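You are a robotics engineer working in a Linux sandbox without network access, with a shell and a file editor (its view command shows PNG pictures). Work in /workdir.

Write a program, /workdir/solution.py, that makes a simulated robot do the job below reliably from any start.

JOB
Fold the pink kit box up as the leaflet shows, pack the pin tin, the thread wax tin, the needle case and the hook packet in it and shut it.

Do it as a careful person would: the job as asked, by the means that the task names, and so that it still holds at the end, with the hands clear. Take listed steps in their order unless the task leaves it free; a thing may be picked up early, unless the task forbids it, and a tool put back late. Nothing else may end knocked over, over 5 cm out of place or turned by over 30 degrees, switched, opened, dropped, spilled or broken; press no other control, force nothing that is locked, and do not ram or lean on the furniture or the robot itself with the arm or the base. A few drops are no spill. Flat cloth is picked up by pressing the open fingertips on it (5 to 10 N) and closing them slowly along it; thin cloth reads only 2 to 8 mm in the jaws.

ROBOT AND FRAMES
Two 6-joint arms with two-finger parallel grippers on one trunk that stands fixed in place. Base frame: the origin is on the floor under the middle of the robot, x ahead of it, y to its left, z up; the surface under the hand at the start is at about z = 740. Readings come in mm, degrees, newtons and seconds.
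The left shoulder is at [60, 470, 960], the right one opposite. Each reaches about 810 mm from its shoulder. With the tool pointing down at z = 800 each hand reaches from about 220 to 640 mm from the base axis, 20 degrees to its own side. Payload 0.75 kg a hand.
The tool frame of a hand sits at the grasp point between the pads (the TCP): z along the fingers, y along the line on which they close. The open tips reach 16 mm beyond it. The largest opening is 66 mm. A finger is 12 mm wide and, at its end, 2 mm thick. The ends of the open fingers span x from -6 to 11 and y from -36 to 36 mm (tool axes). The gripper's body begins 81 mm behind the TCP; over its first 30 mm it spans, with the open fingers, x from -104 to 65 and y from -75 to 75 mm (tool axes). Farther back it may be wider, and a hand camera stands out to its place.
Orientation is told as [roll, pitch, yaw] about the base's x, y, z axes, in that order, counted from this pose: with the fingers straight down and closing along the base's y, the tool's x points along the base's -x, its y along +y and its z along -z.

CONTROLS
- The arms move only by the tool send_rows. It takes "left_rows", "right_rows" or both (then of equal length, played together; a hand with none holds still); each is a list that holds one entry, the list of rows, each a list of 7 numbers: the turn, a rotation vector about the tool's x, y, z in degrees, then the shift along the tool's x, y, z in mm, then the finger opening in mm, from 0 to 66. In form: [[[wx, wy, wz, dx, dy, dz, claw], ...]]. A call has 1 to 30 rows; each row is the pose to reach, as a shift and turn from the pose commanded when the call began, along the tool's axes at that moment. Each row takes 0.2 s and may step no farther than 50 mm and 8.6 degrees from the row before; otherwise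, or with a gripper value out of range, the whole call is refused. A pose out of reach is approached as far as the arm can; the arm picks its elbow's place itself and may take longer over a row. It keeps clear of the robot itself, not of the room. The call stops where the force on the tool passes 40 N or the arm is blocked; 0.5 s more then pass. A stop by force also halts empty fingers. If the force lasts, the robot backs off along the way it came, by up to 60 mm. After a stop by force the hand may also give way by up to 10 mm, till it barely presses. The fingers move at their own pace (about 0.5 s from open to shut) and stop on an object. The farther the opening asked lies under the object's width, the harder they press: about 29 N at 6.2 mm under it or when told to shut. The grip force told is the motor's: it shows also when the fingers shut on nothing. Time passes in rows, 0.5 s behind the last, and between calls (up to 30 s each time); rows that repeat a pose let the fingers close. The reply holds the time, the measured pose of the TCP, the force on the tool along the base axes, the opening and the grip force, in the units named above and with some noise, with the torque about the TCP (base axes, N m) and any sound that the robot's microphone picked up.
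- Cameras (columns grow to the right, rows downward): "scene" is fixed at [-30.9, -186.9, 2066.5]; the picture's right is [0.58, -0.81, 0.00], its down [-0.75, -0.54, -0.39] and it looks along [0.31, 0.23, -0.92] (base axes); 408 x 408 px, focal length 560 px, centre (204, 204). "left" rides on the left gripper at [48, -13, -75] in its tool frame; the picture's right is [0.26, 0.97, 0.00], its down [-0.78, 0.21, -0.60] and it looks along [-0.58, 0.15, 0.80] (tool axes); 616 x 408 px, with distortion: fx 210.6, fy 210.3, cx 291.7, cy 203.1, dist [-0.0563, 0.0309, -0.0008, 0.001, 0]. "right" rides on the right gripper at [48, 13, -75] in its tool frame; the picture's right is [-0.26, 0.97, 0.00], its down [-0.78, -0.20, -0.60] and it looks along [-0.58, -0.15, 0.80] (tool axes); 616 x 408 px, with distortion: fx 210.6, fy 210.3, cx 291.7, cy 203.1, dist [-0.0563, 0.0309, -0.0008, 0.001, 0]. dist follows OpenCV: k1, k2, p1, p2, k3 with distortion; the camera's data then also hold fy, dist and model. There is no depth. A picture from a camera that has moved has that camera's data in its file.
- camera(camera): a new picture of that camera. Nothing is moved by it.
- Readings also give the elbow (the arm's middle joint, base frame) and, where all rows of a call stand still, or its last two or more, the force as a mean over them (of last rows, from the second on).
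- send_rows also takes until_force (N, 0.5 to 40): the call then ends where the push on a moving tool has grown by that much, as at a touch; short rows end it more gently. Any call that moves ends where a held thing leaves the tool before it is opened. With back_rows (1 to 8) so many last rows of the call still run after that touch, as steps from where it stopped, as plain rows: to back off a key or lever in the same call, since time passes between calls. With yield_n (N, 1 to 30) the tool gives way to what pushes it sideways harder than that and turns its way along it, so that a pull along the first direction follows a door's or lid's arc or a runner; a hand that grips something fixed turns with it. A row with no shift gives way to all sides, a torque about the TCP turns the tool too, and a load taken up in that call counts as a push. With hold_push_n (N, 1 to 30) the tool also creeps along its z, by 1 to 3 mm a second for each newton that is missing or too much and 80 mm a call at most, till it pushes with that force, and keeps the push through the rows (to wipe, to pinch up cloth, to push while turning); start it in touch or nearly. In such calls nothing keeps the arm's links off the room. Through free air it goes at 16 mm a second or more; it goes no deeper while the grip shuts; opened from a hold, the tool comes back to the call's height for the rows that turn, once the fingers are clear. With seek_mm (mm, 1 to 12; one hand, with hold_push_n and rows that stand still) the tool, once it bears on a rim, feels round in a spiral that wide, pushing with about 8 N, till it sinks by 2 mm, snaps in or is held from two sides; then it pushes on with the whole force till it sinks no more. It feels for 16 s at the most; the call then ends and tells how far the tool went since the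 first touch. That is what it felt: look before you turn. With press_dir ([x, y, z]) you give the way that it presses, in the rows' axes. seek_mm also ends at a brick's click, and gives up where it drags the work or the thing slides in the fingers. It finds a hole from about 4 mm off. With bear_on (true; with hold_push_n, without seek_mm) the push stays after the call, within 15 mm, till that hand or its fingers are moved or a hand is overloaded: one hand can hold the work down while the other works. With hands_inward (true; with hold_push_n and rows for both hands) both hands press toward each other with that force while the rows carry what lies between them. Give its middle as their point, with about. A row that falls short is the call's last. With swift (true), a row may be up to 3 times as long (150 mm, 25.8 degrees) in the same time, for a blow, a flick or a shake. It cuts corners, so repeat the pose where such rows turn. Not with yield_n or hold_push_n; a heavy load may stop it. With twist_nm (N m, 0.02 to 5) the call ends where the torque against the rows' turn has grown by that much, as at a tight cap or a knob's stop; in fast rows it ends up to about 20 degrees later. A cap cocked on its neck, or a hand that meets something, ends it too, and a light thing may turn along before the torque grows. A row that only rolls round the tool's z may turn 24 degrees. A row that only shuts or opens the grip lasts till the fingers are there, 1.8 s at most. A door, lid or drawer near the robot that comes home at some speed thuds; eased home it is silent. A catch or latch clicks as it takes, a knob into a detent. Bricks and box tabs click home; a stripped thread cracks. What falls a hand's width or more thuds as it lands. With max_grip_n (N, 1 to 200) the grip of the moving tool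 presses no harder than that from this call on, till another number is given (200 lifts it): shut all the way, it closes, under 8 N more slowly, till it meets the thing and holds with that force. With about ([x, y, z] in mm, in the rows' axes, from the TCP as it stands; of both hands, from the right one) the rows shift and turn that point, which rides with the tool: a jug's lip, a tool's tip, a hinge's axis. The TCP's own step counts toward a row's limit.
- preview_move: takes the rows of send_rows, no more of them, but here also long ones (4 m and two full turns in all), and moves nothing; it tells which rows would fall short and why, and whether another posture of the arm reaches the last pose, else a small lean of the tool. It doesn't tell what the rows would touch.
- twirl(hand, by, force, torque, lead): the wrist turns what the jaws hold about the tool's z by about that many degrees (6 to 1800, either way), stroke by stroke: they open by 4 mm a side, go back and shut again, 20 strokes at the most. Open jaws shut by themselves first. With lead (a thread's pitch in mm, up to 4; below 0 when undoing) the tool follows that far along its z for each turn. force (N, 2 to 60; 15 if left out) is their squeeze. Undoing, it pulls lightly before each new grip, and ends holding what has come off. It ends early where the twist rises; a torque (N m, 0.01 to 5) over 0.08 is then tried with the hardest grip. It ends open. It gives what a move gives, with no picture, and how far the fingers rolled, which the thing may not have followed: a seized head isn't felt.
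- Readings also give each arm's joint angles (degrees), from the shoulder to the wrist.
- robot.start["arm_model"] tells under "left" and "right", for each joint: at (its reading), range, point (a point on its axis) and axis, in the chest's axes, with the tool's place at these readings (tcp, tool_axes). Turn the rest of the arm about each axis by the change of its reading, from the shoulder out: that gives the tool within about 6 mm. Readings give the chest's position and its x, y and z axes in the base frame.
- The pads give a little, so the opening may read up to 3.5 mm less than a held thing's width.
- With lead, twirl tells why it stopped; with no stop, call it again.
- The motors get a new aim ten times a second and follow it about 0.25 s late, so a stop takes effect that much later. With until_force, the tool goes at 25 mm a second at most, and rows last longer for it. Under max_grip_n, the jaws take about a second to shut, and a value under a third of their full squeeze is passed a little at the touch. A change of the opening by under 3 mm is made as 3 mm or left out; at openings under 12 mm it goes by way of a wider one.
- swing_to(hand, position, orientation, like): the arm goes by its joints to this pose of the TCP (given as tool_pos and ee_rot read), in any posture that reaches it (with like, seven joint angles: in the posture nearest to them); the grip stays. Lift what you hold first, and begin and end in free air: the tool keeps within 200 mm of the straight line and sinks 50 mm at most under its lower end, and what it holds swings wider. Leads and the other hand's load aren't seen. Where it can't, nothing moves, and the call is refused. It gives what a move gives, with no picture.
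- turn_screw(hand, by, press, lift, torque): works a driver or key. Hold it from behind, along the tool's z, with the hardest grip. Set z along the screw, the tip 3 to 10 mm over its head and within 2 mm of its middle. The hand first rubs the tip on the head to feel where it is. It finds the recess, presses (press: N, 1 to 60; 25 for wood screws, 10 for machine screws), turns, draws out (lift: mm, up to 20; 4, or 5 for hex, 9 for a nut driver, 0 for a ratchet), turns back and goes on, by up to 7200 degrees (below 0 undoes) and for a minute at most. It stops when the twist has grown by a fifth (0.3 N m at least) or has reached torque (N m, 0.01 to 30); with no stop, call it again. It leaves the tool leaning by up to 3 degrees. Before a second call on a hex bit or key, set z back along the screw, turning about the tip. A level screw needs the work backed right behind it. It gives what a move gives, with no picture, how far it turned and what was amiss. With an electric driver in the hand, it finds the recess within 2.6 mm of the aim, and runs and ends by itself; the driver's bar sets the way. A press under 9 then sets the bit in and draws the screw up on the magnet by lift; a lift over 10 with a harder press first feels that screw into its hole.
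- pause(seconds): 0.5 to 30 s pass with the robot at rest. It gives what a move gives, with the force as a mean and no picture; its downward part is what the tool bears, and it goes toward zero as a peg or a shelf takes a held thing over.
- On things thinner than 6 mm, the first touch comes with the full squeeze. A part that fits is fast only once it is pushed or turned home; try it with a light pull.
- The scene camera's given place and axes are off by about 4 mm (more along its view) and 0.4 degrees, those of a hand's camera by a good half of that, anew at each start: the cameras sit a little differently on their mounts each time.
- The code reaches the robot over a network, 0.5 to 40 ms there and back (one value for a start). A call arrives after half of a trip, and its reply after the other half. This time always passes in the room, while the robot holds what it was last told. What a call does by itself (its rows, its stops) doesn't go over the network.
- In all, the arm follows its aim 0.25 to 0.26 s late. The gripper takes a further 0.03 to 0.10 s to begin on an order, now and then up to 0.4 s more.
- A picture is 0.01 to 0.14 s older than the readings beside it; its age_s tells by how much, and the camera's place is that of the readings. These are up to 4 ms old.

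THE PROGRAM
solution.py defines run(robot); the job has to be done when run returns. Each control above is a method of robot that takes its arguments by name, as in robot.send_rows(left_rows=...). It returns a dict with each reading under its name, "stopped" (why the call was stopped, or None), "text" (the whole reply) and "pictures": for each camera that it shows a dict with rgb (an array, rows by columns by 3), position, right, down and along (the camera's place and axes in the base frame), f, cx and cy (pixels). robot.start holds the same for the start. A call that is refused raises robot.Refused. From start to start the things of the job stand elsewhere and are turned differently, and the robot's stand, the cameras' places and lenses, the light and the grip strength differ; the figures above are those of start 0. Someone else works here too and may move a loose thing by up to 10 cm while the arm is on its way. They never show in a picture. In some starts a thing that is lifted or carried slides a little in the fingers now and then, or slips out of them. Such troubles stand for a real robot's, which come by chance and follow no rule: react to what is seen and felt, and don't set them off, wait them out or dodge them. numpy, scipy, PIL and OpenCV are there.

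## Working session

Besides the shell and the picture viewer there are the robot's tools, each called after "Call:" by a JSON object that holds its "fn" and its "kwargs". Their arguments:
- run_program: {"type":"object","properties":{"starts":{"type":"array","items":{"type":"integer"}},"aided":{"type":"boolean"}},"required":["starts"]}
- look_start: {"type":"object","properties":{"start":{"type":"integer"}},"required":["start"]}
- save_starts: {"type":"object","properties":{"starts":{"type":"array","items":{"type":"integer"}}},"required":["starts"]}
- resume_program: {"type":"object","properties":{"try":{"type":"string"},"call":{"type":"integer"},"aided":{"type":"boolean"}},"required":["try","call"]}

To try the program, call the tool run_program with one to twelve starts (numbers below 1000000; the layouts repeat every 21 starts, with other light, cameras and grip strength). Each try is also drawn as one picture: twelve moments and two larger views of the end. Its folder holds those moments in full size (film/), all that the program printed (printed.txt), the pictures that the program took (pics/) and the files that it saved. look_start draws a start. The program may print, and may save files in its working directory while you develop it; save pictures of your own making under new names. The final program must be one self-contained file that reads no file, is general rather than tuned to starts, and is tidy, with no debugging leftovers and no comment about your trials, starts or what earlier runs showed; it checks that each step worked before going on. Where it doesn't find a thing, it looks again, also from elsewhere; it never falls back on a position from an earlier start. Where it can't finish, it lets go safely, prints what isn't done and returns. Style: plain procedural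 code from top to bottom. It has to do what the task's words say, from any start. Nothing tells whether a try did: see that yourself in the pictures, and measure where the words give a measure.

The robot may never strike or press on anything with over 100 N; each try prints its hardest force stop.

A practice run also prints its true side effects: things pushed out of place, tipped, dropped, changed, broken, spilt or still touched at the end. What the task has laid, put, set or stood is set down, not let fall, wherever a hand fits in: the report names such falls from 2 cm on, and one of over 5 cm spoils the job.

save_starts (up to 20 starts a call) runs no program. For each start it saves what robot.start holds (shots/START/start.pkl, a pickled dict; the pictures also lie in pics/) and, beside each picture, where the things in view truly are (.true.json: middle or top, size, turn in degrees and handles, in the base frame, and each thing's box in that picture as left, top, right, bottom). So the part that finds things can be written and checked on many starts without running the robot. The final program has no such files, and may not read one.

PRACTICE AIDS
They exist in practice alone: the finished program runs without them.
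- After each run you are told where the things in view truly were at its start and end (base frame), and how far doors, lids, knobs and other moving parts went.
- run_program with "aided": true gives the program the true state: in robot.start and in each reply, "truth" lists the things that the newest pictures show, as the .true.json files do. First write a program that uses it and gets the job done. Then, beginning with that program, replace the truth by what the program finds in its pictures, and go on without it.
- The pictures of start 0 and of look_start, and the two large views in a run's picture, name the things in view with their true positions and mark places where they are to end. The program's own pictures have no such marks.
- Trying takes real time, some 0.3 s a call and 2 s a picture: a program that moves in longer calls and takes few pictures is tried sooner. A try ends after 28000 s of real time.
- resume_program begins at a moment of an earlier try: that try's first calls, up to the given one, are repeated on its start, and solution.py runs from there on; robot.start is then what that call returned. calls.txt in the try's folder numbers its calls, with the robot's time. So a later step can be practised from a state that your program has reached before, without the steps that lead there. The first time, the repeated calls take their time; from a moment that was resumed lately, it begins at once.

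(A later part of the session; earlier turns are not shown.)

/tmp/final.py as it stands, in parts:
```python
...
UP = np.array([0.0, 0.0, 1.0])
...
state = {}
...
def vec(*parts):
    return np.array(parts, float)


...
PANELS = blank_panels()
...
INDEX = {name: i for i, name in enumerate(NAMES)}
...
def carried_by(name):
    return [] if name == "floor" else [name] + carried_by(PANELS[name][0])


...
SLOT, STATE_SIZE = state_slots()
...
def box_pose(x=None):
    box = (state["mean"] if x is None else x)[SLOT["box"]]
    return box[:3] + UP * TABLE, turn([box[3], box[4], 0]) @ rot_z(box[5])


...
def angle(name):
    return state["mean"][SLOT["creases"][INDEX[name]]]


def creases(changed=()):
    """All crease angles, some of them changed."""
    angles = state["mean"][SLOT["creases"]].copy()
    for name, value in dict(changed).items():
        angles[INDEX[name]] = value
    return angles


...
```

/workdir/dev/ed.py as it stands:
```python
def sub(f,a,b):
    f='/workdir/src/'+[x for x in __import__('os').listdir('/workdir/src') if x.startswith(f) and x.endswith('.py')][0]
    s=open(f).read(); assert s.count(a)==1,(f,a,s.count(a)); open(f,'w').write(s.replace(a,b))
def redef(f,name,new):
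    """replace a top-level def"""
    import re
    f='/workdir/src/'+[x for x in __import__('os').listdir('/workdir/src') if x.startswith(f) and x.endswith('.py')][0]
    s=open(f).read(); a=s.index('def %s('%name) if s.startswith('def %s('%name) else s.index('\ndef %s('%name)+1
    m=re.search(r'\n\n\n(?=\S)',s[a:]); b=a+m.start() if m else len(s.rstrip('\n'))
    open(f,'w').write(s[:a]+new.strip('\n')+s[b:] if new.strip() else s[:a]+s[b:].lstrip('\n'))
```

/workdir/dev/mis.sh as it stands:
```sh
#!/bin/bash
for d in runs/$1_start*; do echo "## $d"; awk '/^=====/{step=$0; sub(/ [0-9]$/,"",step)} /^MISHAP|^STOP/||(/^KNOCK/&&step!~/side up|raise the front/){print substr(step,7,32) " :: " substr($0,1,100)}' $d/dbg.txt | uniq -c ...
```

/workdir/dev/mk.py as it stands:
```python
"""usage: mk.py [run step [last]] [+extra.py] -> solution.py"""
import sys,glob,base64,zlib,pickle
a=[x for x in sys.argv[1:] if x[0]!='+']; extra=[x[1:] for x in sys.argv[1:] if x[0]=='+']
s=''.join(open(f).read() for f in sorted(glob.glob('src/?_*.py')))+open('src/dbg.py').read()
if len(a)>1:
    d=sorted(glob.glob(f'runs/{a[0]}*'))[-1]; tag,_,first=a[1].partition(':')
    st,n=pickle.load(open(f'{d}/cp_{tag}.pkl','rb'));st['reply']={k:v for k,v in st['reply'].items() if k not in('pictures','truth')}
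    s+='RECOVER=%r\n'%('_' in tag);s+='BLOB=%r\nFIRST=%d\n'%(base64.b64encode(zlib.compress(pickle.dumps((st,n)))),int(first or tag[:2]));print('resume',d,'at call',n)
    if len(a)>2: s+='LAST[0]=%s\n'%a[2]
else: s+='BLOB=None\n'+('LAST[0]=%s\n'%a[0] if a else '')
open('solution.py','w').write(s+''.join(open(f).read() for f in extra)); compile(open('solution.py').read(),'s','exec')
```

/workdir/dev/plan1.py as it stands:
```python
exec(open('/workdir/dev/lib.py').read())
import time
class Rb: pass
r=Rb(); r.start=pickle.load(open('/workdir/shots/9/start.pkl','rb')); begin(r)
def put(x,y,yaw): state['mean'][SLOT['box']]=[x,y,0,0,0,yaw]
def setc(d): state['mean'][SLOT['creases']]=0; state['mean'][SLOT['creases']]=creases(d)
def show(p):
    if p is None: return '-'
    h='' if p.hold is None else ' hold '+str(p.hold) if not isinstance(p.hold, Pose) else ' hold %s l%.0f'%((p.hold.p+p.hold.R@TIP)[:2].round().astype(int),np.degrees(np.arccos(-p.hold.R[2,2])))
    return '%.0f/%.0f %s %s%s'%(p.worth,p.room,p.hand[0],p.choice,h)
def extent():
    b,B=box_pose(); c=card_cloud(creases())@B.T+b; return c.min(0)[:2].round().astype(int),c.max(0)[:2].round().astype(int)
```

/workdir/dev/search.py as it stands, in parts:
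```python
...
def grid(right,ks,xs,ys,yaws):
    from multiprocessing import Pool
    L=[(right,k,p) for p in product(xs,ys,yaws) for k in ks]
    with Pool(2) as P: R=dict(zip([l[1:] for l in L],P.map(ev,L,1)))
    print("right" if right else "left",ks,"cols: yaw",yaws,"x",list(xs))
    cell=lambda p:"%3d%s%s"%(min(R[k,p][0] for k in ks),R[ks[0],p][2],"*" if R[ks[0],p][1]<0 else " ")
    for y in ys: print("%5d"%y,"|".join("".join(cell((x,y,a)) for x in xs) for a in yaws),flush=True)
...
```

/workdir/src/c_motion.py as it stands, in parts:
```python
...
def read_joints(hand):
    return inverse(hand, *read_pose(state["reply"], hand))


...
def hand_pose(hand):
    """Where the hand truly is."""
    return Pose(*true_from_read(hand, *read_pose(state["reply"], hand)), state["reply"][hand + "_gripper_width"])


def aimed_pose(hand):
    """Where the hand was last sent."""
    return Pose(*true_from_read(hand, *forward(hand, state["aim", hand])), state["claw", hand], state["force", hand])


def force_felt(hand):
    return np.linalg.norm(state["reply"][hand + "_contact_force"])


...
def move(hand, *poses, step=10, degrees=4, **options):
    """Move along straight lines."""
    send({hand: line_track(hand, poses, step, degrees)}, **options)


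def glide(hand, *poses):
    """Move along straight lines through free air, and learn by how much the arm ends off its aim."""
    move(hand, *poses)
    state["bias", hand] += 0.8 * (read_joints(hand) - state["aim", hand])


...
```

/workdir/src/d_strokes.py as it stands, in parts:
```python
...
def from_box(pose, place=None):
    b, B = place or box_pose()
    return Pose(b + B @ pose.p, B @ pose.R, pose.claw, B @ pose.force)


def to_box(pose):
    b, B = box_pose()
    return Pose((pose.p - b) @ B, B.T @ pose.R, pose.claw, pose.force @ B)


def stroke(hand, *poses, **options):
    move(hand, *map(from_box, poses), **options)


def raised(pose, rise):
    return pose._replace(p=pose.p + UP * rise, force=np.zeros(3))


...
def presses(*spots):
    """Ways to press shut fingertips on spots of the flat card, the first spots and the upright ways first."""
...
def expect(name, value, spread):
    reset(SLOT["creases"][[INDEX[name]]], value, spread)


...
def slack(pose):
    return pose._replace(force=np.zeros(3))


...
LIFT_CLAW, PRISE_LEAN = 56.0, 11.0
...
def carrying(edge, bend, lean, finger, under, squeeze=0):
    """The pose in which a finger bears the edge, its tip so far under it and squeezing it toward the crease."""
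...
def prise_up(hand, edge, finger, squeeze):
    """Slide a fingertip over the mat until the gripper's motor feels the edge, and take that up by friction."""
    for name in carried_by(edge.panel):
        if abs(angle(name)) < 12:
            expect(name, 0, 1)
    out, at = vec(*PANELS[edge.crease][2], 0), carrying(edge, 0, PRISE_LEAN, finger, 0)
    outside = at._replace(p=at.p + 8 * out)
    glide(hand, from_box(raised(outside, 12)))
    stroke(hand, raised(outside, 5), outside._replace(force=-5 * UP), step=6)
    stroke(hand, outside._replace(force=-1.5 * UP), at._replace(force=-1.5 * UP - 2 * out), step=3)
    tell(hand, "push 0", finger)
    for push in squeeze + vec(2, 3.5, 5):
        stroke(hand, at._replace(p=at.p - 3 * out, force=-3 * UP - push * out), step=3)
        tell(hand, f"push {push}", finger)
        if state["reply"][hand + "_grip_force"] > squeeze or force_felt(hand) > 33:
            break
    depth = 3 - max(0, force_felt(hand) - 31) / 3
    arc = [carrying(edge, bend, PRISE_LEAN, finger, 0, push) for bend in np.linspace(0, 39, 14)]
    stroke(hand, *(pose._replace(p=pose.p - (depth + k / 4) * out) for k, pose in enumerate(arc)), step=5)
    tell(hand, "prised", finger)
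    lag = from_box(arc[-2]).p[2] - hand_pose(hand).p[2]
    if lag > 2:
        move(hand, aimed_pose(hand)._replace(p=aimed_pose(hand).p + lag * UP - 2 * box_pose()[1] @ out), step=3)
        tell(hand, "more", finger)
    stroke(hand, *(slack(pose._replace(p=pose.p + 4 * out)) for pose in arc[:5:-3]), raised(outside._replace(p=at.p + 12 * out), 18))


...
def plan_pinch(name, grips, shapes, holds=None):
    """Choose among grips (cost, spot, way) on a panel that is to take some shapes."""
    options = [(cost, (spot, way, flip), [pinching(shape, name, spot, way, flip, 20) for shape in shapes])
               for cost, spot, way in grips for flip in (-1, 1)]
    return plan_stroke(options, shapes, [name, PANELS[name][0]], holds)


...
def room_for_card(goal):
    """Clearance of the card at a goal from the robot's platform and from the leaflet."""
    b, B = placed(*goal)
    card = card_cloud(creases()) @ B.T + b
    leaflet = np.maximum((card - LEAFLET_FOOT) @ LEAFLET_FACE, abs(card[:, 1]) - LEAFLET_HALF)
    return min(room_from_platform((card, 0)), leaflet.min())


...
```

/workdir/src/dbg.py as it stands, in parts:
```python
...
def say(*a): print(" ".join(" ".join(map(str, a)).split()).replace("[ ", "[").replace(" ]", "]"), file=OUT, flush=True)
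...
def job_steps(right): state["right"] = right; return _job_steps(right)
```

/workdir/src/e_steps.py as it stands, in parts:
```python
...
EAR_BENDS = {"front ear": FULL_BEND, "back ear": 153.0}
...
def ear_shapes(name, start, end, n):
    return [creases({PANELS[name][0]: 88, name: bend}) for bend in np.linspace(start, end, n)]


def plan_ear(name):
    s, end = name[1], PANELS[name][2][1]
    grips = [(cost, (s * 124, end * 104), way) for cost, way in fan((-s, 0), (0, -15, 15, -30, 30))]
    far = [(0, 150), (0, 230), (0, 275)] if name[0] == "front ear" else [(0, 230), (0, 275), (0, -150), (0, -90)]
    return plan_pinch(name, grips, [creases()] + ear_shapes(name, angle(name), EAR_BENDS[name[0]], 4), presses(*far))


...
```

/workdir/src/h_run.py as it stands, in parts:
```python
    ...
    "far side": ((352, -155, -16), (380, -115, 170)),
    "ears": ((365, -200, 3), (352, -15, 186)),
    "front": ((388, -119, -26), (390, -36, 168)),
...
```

```bash
cd /workdir && for r in 076_start23 079_start48 079_start56 079_start45; do awk '/^=====/{on=index($0," ear in")} on&&/^PLAN/' runs/$r/dbg.txt | cut -c1-90; echo; done; cat > /tmp/s.py <<'E'
exec(open('/workdir/dev/search.py').read())
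_sb=shape_before
def shape_before(right,k):
    _sb(right,k)
    for s in (-1,1): state['mean'][SLOT['creases'][INDEX['side',s]]]=80
grid(True,[2,3],(345,360,375,390),(-45,-30,-15),(172,179,186,193))
grid(True,[4,5],(345,360,375,390),(-45,-30,-15),(172,179,186,193))
grid(False,[2,3,4,5],(380,395,410),(-215,-200),(-4,3,10))
E
OMP_NUM_THREADS=1 timeout 570 python3 /tmp/s.py
```

```text
PLAN 16/23 r (('side', -1), ((-124, 0), array([0.8, -0.6]), -1))
PLAN 8/8 l ((-124, -104), array([1., 0.]), -1) hold [0 150] l0
PLAN 22/14 l ((124, -104), array([-1., 0.]), 1) hold [0 150] l0
PLAN 14/16 r ((124, 104), array([-1., 0.]), 1) hold [0 -150] l0
PLAN 24/16 r ((-124, 104), array([1., 0.]), 1) hold [0 -150] l0

PLAN 16/23 r (('side', -1), ((-124, 0), array([0.8, -0.6]), -1))
PLAN 12/12 l ((-124, -104), array([1., 0.]), -1) hold [0 150] l0
PLAN 23/15 l ((124, -104), array([-1., 0.]), 1) hold [0 150] l0
PLAN 14/16 r ((124, 104), array([-1., 0.]), 1) hold [0 -150] l0
PLAN 22/14 r ((-124, 104), array([1., 0.]), 1) hold [0 -150] l0

PLAN 16/23 r (('side', -1), ((-124, 0), array([0.8, -0.6]), -1))
PLAN 11/11 l ((-124, -104), array([1., 0.]), -1) hold [0 150] l0
PLAN 23/15 l ((124, -104), array([-1., 0.]), -1) hold [0 150] l0
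PLAN 12/14 r ((124, 104), array([-1., 0.]), 1) hold [0 -150] l0
PLAN 22/14 r ((-124, 104), array([1., 0.]), 1) hold [0 -150] l0

PLAN 25/25 r (('side', 1), ((124, 0), array([-1., 0.]), -1))
PLAN 24/25 r ((124, -104), array([-1., 0.]), 1) hold [0 150] l15
PLAN 30/22 r ((-124, -104), array([1., 0.]), 1) hold [0 150] l15
PLAN 17/18 r ((-124, 104), array([1., 0.]), -1) hold [0 230] l15
PLAN 28/23 r ((124, 104), array([-1. , 0.3]), -1) hold [0 230] l15

right [2, 3] cols: yaw (172, 179, 186, 193) x [345, 360, 375, 390]
  -45  -9x  -9-  -9-  -9- | -9-  -9-  -9-  -9- |  0l  -9l  -9-  -9- | -8l   3l  -7l  -9- 
  -30  -9x  -9-  -9-  -9- |  1l  -9l  -9-  -9- |  0l   3l  -7l  -9- | -8l   4l   4l  -5l 
  -15  -9x  -9-  -9-  -9- |  4l   3l  -7l  -9- |  0l   4l   4l  -6l | -8l   4l   4l   5l 
right [4, 5] cols: yaw (172, 179, 186, 193) x [345, 360, 375, 390]
  -45  -9x   4r   4r   7r |  4r   4r   7r  15r |  4r   6r  12r   4r |  6r   8r   4r  -4r 
  -30  -9x   4r   4r   6r |  4r   4r   7r   9r |  4r   6r   6r  -4r |  6r   1r  -6r  -9r 
  -15  -9x   4r   4r   5r |  4r   4r   7r   1r |  4r   6r  -1r  -9r |  2r  -9r  -9r  -9r 
left [2, 3, 4, 5] cols: yaw (-4, 3, 10) x [380, 395, 410]
 -215   7r  17r  10r |  8r  16r   9r |  4r  13r   9r 
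 -200   7r  12r   4r |  8r  11r   3r |  4r  11r   3r 
```

```bash
cd /workdir && python3 - <<'E'
exec(open('/workdir/dev/ed.py').read())
sub('e_','''    return plan_pinch(name, grips, [creases()] + ear_shapes(name, angle(name), EAR_BENDS[name[0]], 4), presses(*far))''',
'''    leaning_out = creases({("side", s): angle(("side", s)) + 4})
    return plan_pinch(name, grips, [leaning_out] + ear_shapes(name, angle(name), EAR_BENDS[name[0]], 4), presses(*far))''')
sub('h_','"ears": ((365, -200, 3)','"ears": ((378, -205, 2)')
E
cat > /tmp/s.py <<'E'
exec(open('/workdir/dev/search.py').read())
for right,pl in ((False,(365,-200,3)),(False,(378,-205,2)),(True,(352,-15,186)),(True,(357,-15,186))):
  for sd in (79,82):
    o=[]
    for k in (2,3,4,5):
        put(*pl); shape_before(right,k)
        for s in (-1,1): state['mean'][SLOT['creases'][INDEX['side',s]]]=sd
        p=job_steps(right)[k].plan(); o.append("%.0f%s%d"%(p.room,p.hand[0],p.choice[2]))
    print(right,pl,sd,o,room_for_card(vec(*pl)))
E
OMP_NUM_THREADS=1 timeout 570 python3 /tmp/s.py; python3 dev/mk.py 079_start42 06 14
```

```text
False (365, -200, 3) 79 ['25r1', '12r1', '9r-1', '24r-1'] 38.12347204012596
False (365, -200, 3) 82 ['25r1', '19r1', '14r-1', '24r-1'] 38.12347204012596
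False (378, -205, 2) 79 ['25r1', '19r1', '14r-1', '20r-1'] 54.97338980311753
False (378, -205, 2) 82 ['25r1', '25r1', '21r-1', '20r-1'] 54.97338980311753
True (352, -15, 186) 79 ['14l-1', '9l1', '9r1', '12r1'] 55.70200549342434
True (352, -15, 186) 82 ['14l-1', '12l-1', '15r1', '12r1'] 55.70200549342434
True (357, -15, 186) 79 ['12l-1', '9l-1', '11r1', '10r1'] 60.70200549342434
True (357, -15, 186) 82 ['12l-1', '12l-1', '18r1', '10r1'] 60.70200549342434
resume runs/079_start42 at call 170
```

Call:
{"fn": "resume_program", "kwargs": {"try": "079_start42", "call": 170, "aided": true}}

```text
start 42: the program ran to its end; ended at 823 s after 237 calls; force stops 0; side effects: none; picture: runs/081_start42/film.png
truly, at the start (base frame, mm): pink kit box middle [385.0, -101.0, 741.0], turned 22.0 degrees; pin tin middle [511.0, 339.0, 757.0], turned -87.0 degrees; pink kit box inside top [384.0, -99.0, 743.0], turned 22.0 degrees; thread wax tin middle [516.0, 259.0, 757.0], turned -87.0 degrees; needle case middle [439.0, 295.0, 757.0], turned -83.0 degrees; hook packet middle [366.0, 290.0, 757.0], turned -92.0 degrees; pink kit box back wall middle [349.0, -12.0, 741.0], turned to -0.0 degrees (shut 90.0, open 0.0); pink kit box left back ear middle [237.0, -58.0, 741.0], turned to 0.0 degrees (shut 90.0, open 0.0); pink kit box left side middle [273.0, -146.0, 741.0], turned to 0.0 degrees (shut 90.0, open 0.0); pink kit box lid middle [315.0, 72.0, 741.0], turned to 0.0 degrees (shut 90.0, open 0.0); pink kit box right back ear middle [460.0, 33.0, 741.0], turned to 0.0 degrees (shut 90.0, open 0.0); pink kit box right side middle [497.0, -55.0, 741.0], turned to 0.0 degrees (shut 90.0, open 0.0); pink kit box front wall middle [421.0, -189.0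, 741.0], turned to -0.0 degrees (shut 90.0, open 0.0); pink kit box left lid wing middle [211.0, 33.0, 741.0], turned to 0.0 degrees (shut 90.0, open 0.0); notions board middle [444.0, 295.0, 744.0], turned -87.0 degrees; pink kit box right lid wing middle [415.0, 116.0, 741.0], turned to 0.0 degrees (shut 90.0, open 0.0)
truly, at the end (base frame, mm): pink kit box middle [318.0, -21.0, 788.0], turned -90.0 degrees; pin tin middle [511.0, 339.0, 757.0], turned -87.0 degrees; pink kit box inside top [320.0, -21.0, 788.0], turned -90.0 degrees; thread wax tin middle [516.0, 259.0, 757.0], turned -87.0 degrees; needle case middle [439.0, 295.0, 757.0], turned -83.0 degrees; hook packet middle [366.0, 290.0, 757.0], turned -92.0 degrees; notions board middle [444.0, 295.0, 744.0], turned -87.0 degrees; pink kit box right side middle [333.0, -118.0, 806.0], turned to 89.1 degrees (shut 90.0, open 0.0); pink kit box left side middle [334.0, 75.0, 806.0], turned to 91.6 degrees (shut 90.0, open 0.0); pink kit box wall top middle [297.0, -21.0, 869.0], turned to 82.5 degrees (shut 90.0, open 0.0); pink kit box front wall middle [279.0, -21.0, 853.0], turned to 89.5 degrees (shut 90.0, open 0.0); pink kit box right back ear middle [387.0, -91.0, 761.0], turned to 85.1 degrees (shut 90.0, open 0.0); pink kit box left back ear middle [386.0, 48.0, 761.0], turned to 87.9 degrees (shut 90.0, open 0.0); pink kit box right lid wing middle [490.0, -111.0, 759.0], turned to 97.3 degrees (shut 90.0, open 0.0)
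truly, parts that move: pink kit box back wall turns from 90 (shut) to 0 (open) degrees: -0 at the start, -0.8 to 90.9 on the way, 40.4 at the end; pink kit box left back ear turns from 90 (shut) to 0 (open) degrees: 0 at the start, 0 to 97.8 on the way, 87.9 at the end; pink kit box left side turns from 90 (shut) to 0 (open) degrees: 0 at the start, 0 to 91.9 on the way, 91.6 at the end; pink kit box lid turns from 90 (shut) to 0 (open) degrees: 0 at the start, -0.1 to 9 on the way, -0 at the end; pink kit box right back ear turns from 90 (shut) to 0 (open) degrees: 0 at the start, 0 to 97.4 on the way, 85.1 at the end; pink kit box right side turns from 90 (shut) to 0 (open) degrees: 0 at the start, 0 to 92 on the way, 89.1 at the end; pink kit box front wall turns from 90 (shut) to 0 (open) degrees: -0 at the start, -0 to 90.7 on the way, 89.5 at the end; pink kit box left lid wing turns from 90 (shut) to 0 (open) degrees: 0 at the start, 0 to 163.7 on the way, 95.6 at the end
STOP dev stop
```

```bash
cd /workdir && cat > dev/prise.sh <<'E'
#!/bin/bash
for d in runs/$1_start*; do echo -n "$(basename $d | cut -c10-): "; awk '/^=====/{s=$0; sub(/===== (fold the |raise the )?/,"",s); gsub(/lid.s |up|in | wall/,"",s); gsub(/left /,"l",s); gsub(/right /,"r",s); new=1} /\] (push|prised|more) /{if(new){printf " |%s",substr(s,1,5); new=0}; match($0,/ F[0-9]+/); f=substr($0,RSTART+2,RLENGTH-2); match($0,/ g[0-9]+/); g=substr($0,RSTART+2,RLENGTH-2); printf " %s%s/%s", ($2=="push"?($3=="0"?"s":""):substr($2,1,1)), f, g}' $d/dbg.txt; echo; done
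E
chmod +x dev/prise.sh; dev/prise.sh 081; dev/mis.sh 081; grep -E "push 0" runs/081_start42/dbg.txt | cut -c1-90; python3 dev/mk.py
```

```text
42:  |front s9/0 29/6 p16/4 |flap  s14/0 17/6 19/6 20/8 p20/8 |lwing s20/1 39/7 p31/6 m13/4 |rwing s21/1 24/5 29/7 p29/7 m10/3
## runs/081_start42
 1 fold the back wall up :: KNOCK [314] left back ear 97.8 -> 87.9
 1 fold the back wall up :: KNOCK [314] right back ear 97.4 -> 85.2
 1 fold the lid's right wing in :: STOP dev stop
[191] push 0 r tip[0.4 -171.4 0.2] err[0.4 -1. -0.1] F9 w54.7 g0.1 (387,-126,1,-25) ssi-=8
[328] push 0 l tip[-40.8 294.8 0.7] err[-0.5 2.2 0.8] F14 w56.9 g0.2 (369,-77,48,-36,t41)
[361] push 0 l tip[-133.1 179.5 0.4] err[-0.4 -0.4 0.6] F20 w57.2 g1.2 (318,-21,48,-90,t40
[384] push 0 r tip[133.2 215.3 0.2] err[1.3 0.5 0.] F21 w55.4 g1.6 (318,-21,48,-90,t40)
```

```bash
cd /workdir && cat > /tmp/x.py <<'E'
_tell = tell
def tell(hand, tag="", finger=0):
    _tell(hand, tag, finger); say("    Fvec", np.array(state["reply"][hand + "_contact_force"]) @ box_pose()[1], read_joints(hand))
def prise_up(hand, edge, finger, squeeze):
    for name in carried_by(edge.panel):
        if abs(angle(name)) < 12:
            expect(name, 0, 1)
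    out, at = vec(*PANELS[edge.crease][2], 0), carrying(edge, 0, PRISE_LEAN, finger, 0)
    outside = at._replace(p=at.p + 8 * out)
    glide(hand, from_box(raised(outside, 12)))
    stroke(hand, raised(outside, 5), outside._replace(force=-5 * UP), step=6)
    tell(hand, "down", finger)
    stroke(hand, outside._replace(force=-1.5 * UP), at._replace(force=-1.5 * UP - 2 * out), step=3)
    tell(hand, "push 0", finger)
    for push in squeeze + vec(3, 6, 8, 10, 12, 14):
        depth = (at.p - to_box(hand_pose(hand)).p) @ out
        stroke(hand, at._replace(p=at.p - depth * out, force=-2 * UP - push * out), step=3)
        tell(hand, f"push {push}", finger)
        if state["reply"][hand + "_grip_force"] > squeeze or force_felt(hand) > 33:
            break
    arc = [carrying(edge, bend, PRISE_LEAN, finger, 0, push) for bend in np.linspace(0, 39, 14)]
    stroke(hand, *(pose._replace(p=pose.p - (depth + k / 4) * out) for k, pose in enumerate(arc)), step=5)
    tell(hand, "prised", finger)
    lag = from_box(arc[-2]).p[2] - hand_pose(hand).p[2]
    if lag > 2:
        move(hand, aimed_pose(hand)._replace(p=aimed_pose(hand).p + lag * UP - 2 * box_pose()[1] @ out), step=3)
        tell(hand, "more", finger)
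    stroke(hand, *(slack(pose._replace(p=pose.p + 4 * out)) for pose in arc[:5:-3]), raised(outside._replace(p=at.p + 12 * out), 18))
E
python3 dev/mk.py 081_start42 11 14 +/tmp/x.py
```

```text
resume runs/081_start42 at call 319
```

Call:
{"fn": "resume_program", "kwargs": {"try": "081_start42", "call": 319, "aided": true}}

```text
start 42: the program ran to its end; ended at 813 s after 86 calls; force stops 0; side effects: none; picture: runs/082_start42/film.png
truly, at the start (base frame, mm): pink kit box middle [385.0, -101.0, 741.0], turned 22.0 degrees; pin tin middle [511.0, 339.0, 757.0], turned -87.0 degrees; pink kit box inside top [384.0, -99.0, 743.0], turned 22.0 degrees; thread wax tin middle [516.0, 259.0, 757.0], turned -87.0 degrees; needle case middle [439.0, 295.0, 757.0], turned -83.0 degrees; hook packet middle [366.0, 290.0, 757.0], turned -92.0 degrees; pink kit box back wall middle [349.0, -12.0, 741.0], turned to -0.0 degrees (shut 90.0, open 0.0); pink kit box left back ear middle [237.0, -58.0, 741.0], turned to 0.0 degrees (shut 90.0, open 0.0); pink kit box left side middle [273.0, -146.0, 741.0], turned to 0.0 degrees (shut 90.0, open 0.0); pink kit box lid middle [315.0, 72.0, 741.0], turned to 0.0 degrees (shut 90.0, open 0.0); pink kit box right back ear middle [460.0, 33.0, 741.0], turned to 0.0 degrees (shut 90.0, open 0.0); pink kit box right side middle [497.0, -55.0, 741.0], turned to 0.0 degrees (shut 90.0, open 0.0); pink kit box front wall middle [421.0, -189.0, 741.0], turned to -0.0 degrees (shut 90.0, open 0.0); pink kit box left lid wing middle [211.0, 33.0, 741.0], turned to 0.0 degrees (shut 90.0, open 0.0); notions board middle [444.0, 295.0, 744.0], turned -87.0 degrees; pink kit box right lid wing middle [415.0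, 116.0, 741.0], turned to 0.0 degrees (shut 90.0, open 0.0)
truly, at the end (base frame, mm): pink kit box middle [318.0, -22.0, 788.0], turned -90.0 degrees; pin tin middle [511.0, 339.0, 757.0], turned -87.0 degrees; thread wax tin middle [516.0, 259.0, 757.0], turned -87.0 degrees; needle case middle [439.0, 295.0, 757.0], turned -83.0 degrees; hook packet middle [366.0, 290.0, 757.0], turned -92.0 degrees; pink kit box right front ear middle [281.0, -90.0, 850.0], turned to 89.6 degrees (shut 90.0, open 0.0); notions board middle [444.0, 295.0, 744.0], turned -87.0 degrees; pink kit box right side middle [333.0, -119.0, 806.0], turned to 89.1 degrees (shut 90.0, open 0.0); pink kit box left side middle [333.0, 73.0, 806.0], turned to 91.6 degrees (shut 90.0, open 0.0); pink kit box wall top middle [297.0, -22.0, 869.0], turned to 82.5 degrees (shut 90.0, open 0.0); pink kit box front wall middle [278.0, -22.0, 852.0], turned to 89.5 degrees (shut 90.0, open 0.0); pink kit box right back ear middle [387.0, -92.0, 761.0], turned to 85.0 degrees (shut 90.0, open 0.0); pink kit box right lid wing middle [490.0, -113.0, 760.0], turned to 94.6 degrees (shut 90.0, open 0.0); pink kit box left back ear middle [386.0, 46.0, 761.0], turned to 87.9 degrees (shut 90.0, open 0.0)
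truly, parts that move: pink kit box back wall turns from 90 (shut) to 0 (open) degrees: -0 at the start, -0.8 to 90.9 on the way, 40.1 at the end; pink kit box left back ear turns from 90 (shut) to 0 (open) degrees: 0 at the start, 0 to 97.8 on the way, 87.9 at the end; pink kit box left side turns from 90 (shut) to 0 (open) degrees: 0 at the start, 0 to 91.9 on the way, 91.6 at the end; pink kit box lid turns from 90 (shut) to 0 (open) degrees: 0 at the start, -0.2 to 9 on the way, -0 at the end; pink kit box right back ear turns from 90 (shut) to 0 (open) degrees: 0 at the start, 0 to 97.4 on the way, 85 at the end; pink kit box right side turns from 90 (shut) to 0 (open) degrees: 0 at the start, 0 to 92 on the way, 89.1 at the end; pink kit box front wall turns from 90 (shut) to 0 (open) degrees: -0 at the start, -0 to 90.7 on the way, 89.5 at the end; pink kit box left lid wing turns from 90 (shut) to 0 (open) degrees: 0 at the start, 0 to 165.2 on the way, 96.5 at the end
STOP dev stop
```

```bash
cd /workdir && grep -E -A1 "\] (down|push|prised|more)" runs/082_start42/dbg.txt | grep -v "^--" | sed -E 's/ \([-0-9,t]+\)//; s/ w5[0-9.]+//' | paste - - | cut -c1-170
```

```text
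[327] down l tip[-40.6 302.6 0.9] err[-0.6 2.1 0.9] F18 g0.1	Fvec [8.7 0.4 16.2] [30.9 52.6 64.6 13.3 65.7 -11.1]
[328] push 0 l tip[-40. 290.2 1.] err[0. -2.5 1.4] F6 g0.3	Fvec [5.5 2.3 -1.6] [32. 52.5 64.9 14.1 65.3 -10.3]
[329] push 10.0 l tip[-40.3 289.9 1.2] err[-0.2 -0.1 1.6] F14 g7.0	Fvec [-3.8 12.9 1.6] [31.9 52.4 65. 14.4 65.3 -10.3]
[330] push 13.0 l tip[-40.5 289.8 1.1] err[-0.3 -0.3 1.6] F19 g8.4	Fvec [-10.5 15.4 1.5] [31.9 52.5 64.9 14.5 65.4 -10.3]
[331] prised l tip[-41. 284.2 21.2] err[-0.6 5.7 -3.3] F19 g8.1 flap=31	Fvec [4.5 18.4 -0.8] [32.3 50.4 64.8 14.7 67.6 -9.1]
[359] down l tip[-142.6 181. 0.5] err[-1.8 0.8 0.5] F14 g0.1	Fvec [2.7 3.2 13.8] [37.4 53.5 62.9 11.4 58.8 31.7]
[360] push 0 l tip[-132.4 179.8 0.5] err[0.3 -0.1 0.7] F21 g0.8	Fvec [-13.5 -15.3 4.8] [38.1 54.7 60.4 11.8 60. 32.8]
[361] push 9.0 l tip[-130.8 180. 0.5] err[1.3 0.3 0.8] F16 g7.0	Fvec [-15.3 -3.8 0.3] [38.1 54.7 60.4 12.2 59.7 33.]
[362] prised l tip[-129.4 179.6 12.5] err[-8.3 0.3 -13.2] F30 g6.6 wwi-=18	Fvec [-26.5 -14.1 0.2] [38.3 54.6 58. 11.4 63.2 34.4]
[363] more l tip[-121.2 179.5 27.1] err[-2.6 -0. -10.1] F13 g3.6 wwi-=43	Fvec [-12.2 -0.1 -3.8] [38.9 54. 56.2 11.3 65.1 35.]
[382] down r tip[141.3 214.5 0.1] err[1.2 -0.7 0.] F18 g0.0	Fvec [-6. 7.6 14.7] [35.2 54.3 61.9 3.7 58.8 25.]
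[383] push 0 r tip[132.3 214.7 0.1] err[0.1 -0.1 0.2] F21 g0.5	Fvec [14.1 -15.3 5.] [35.8 55.5 59.5 4. 59.9 26.]
[384] push 9.0 r tip[131. 214.8 -0.2] err[-2. 0.1 0.4] F10 g6.3	Fvec [6.8 6.8 0.2] [35.9 55.5 59.5 4.5 59.6 26.2]
[385] prised r tip[129.4 214.6 11.7] err[7.6 0.2 -13.9] F22 g6.0 wwi+=17	Fvec [19.9 -8.1 -0.9] [36.2 55.4 57.2 3.6 62.9 27.6]
[386] more r tip[117.9 213.4 30.5] err[-1.3 -1.4 -7.] F10 g3.0 wwi+=46	Fvec [9.7 -0.6 -3.4] [37. 54.3 55.6 3.8 64.9 28.1]
```

```bash
cd /workdir && python3 - <<'E'
exec(open('/workdir/dev/ed.py').read())
sub('d_','''    for push in squeeze + vec(2, 3.5, 5):
        stroke(hand, at._replace(p=at.p - 3 * out, force=-3 * UP - push * out), step=3)
        tell(hand, f"push {push}", finger)
        if state["reply"][hand + "_grip_force"] > squeeze or force_felt(hand) > 33:
            break
    depth = 3 - max(0, force_felt(hand) - 31) / 3
''','''    for push in squeeze + vec(3, 5, 7, 9):
        depth = (at.p - to_box(hand_pose(hand)).p) @ out
        stroke(hand, at._replace(p=at.p - depth * out, force=-3 * UP - push * out), step=3)
        tell(hand, f"push {push}", finger)
        if state["reply"][hand + "_grip_force"] > squeeze or force_felt(hand) > 33:
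            break
''')
E
python3 dev/mk.py
```

```text
(no output)
```

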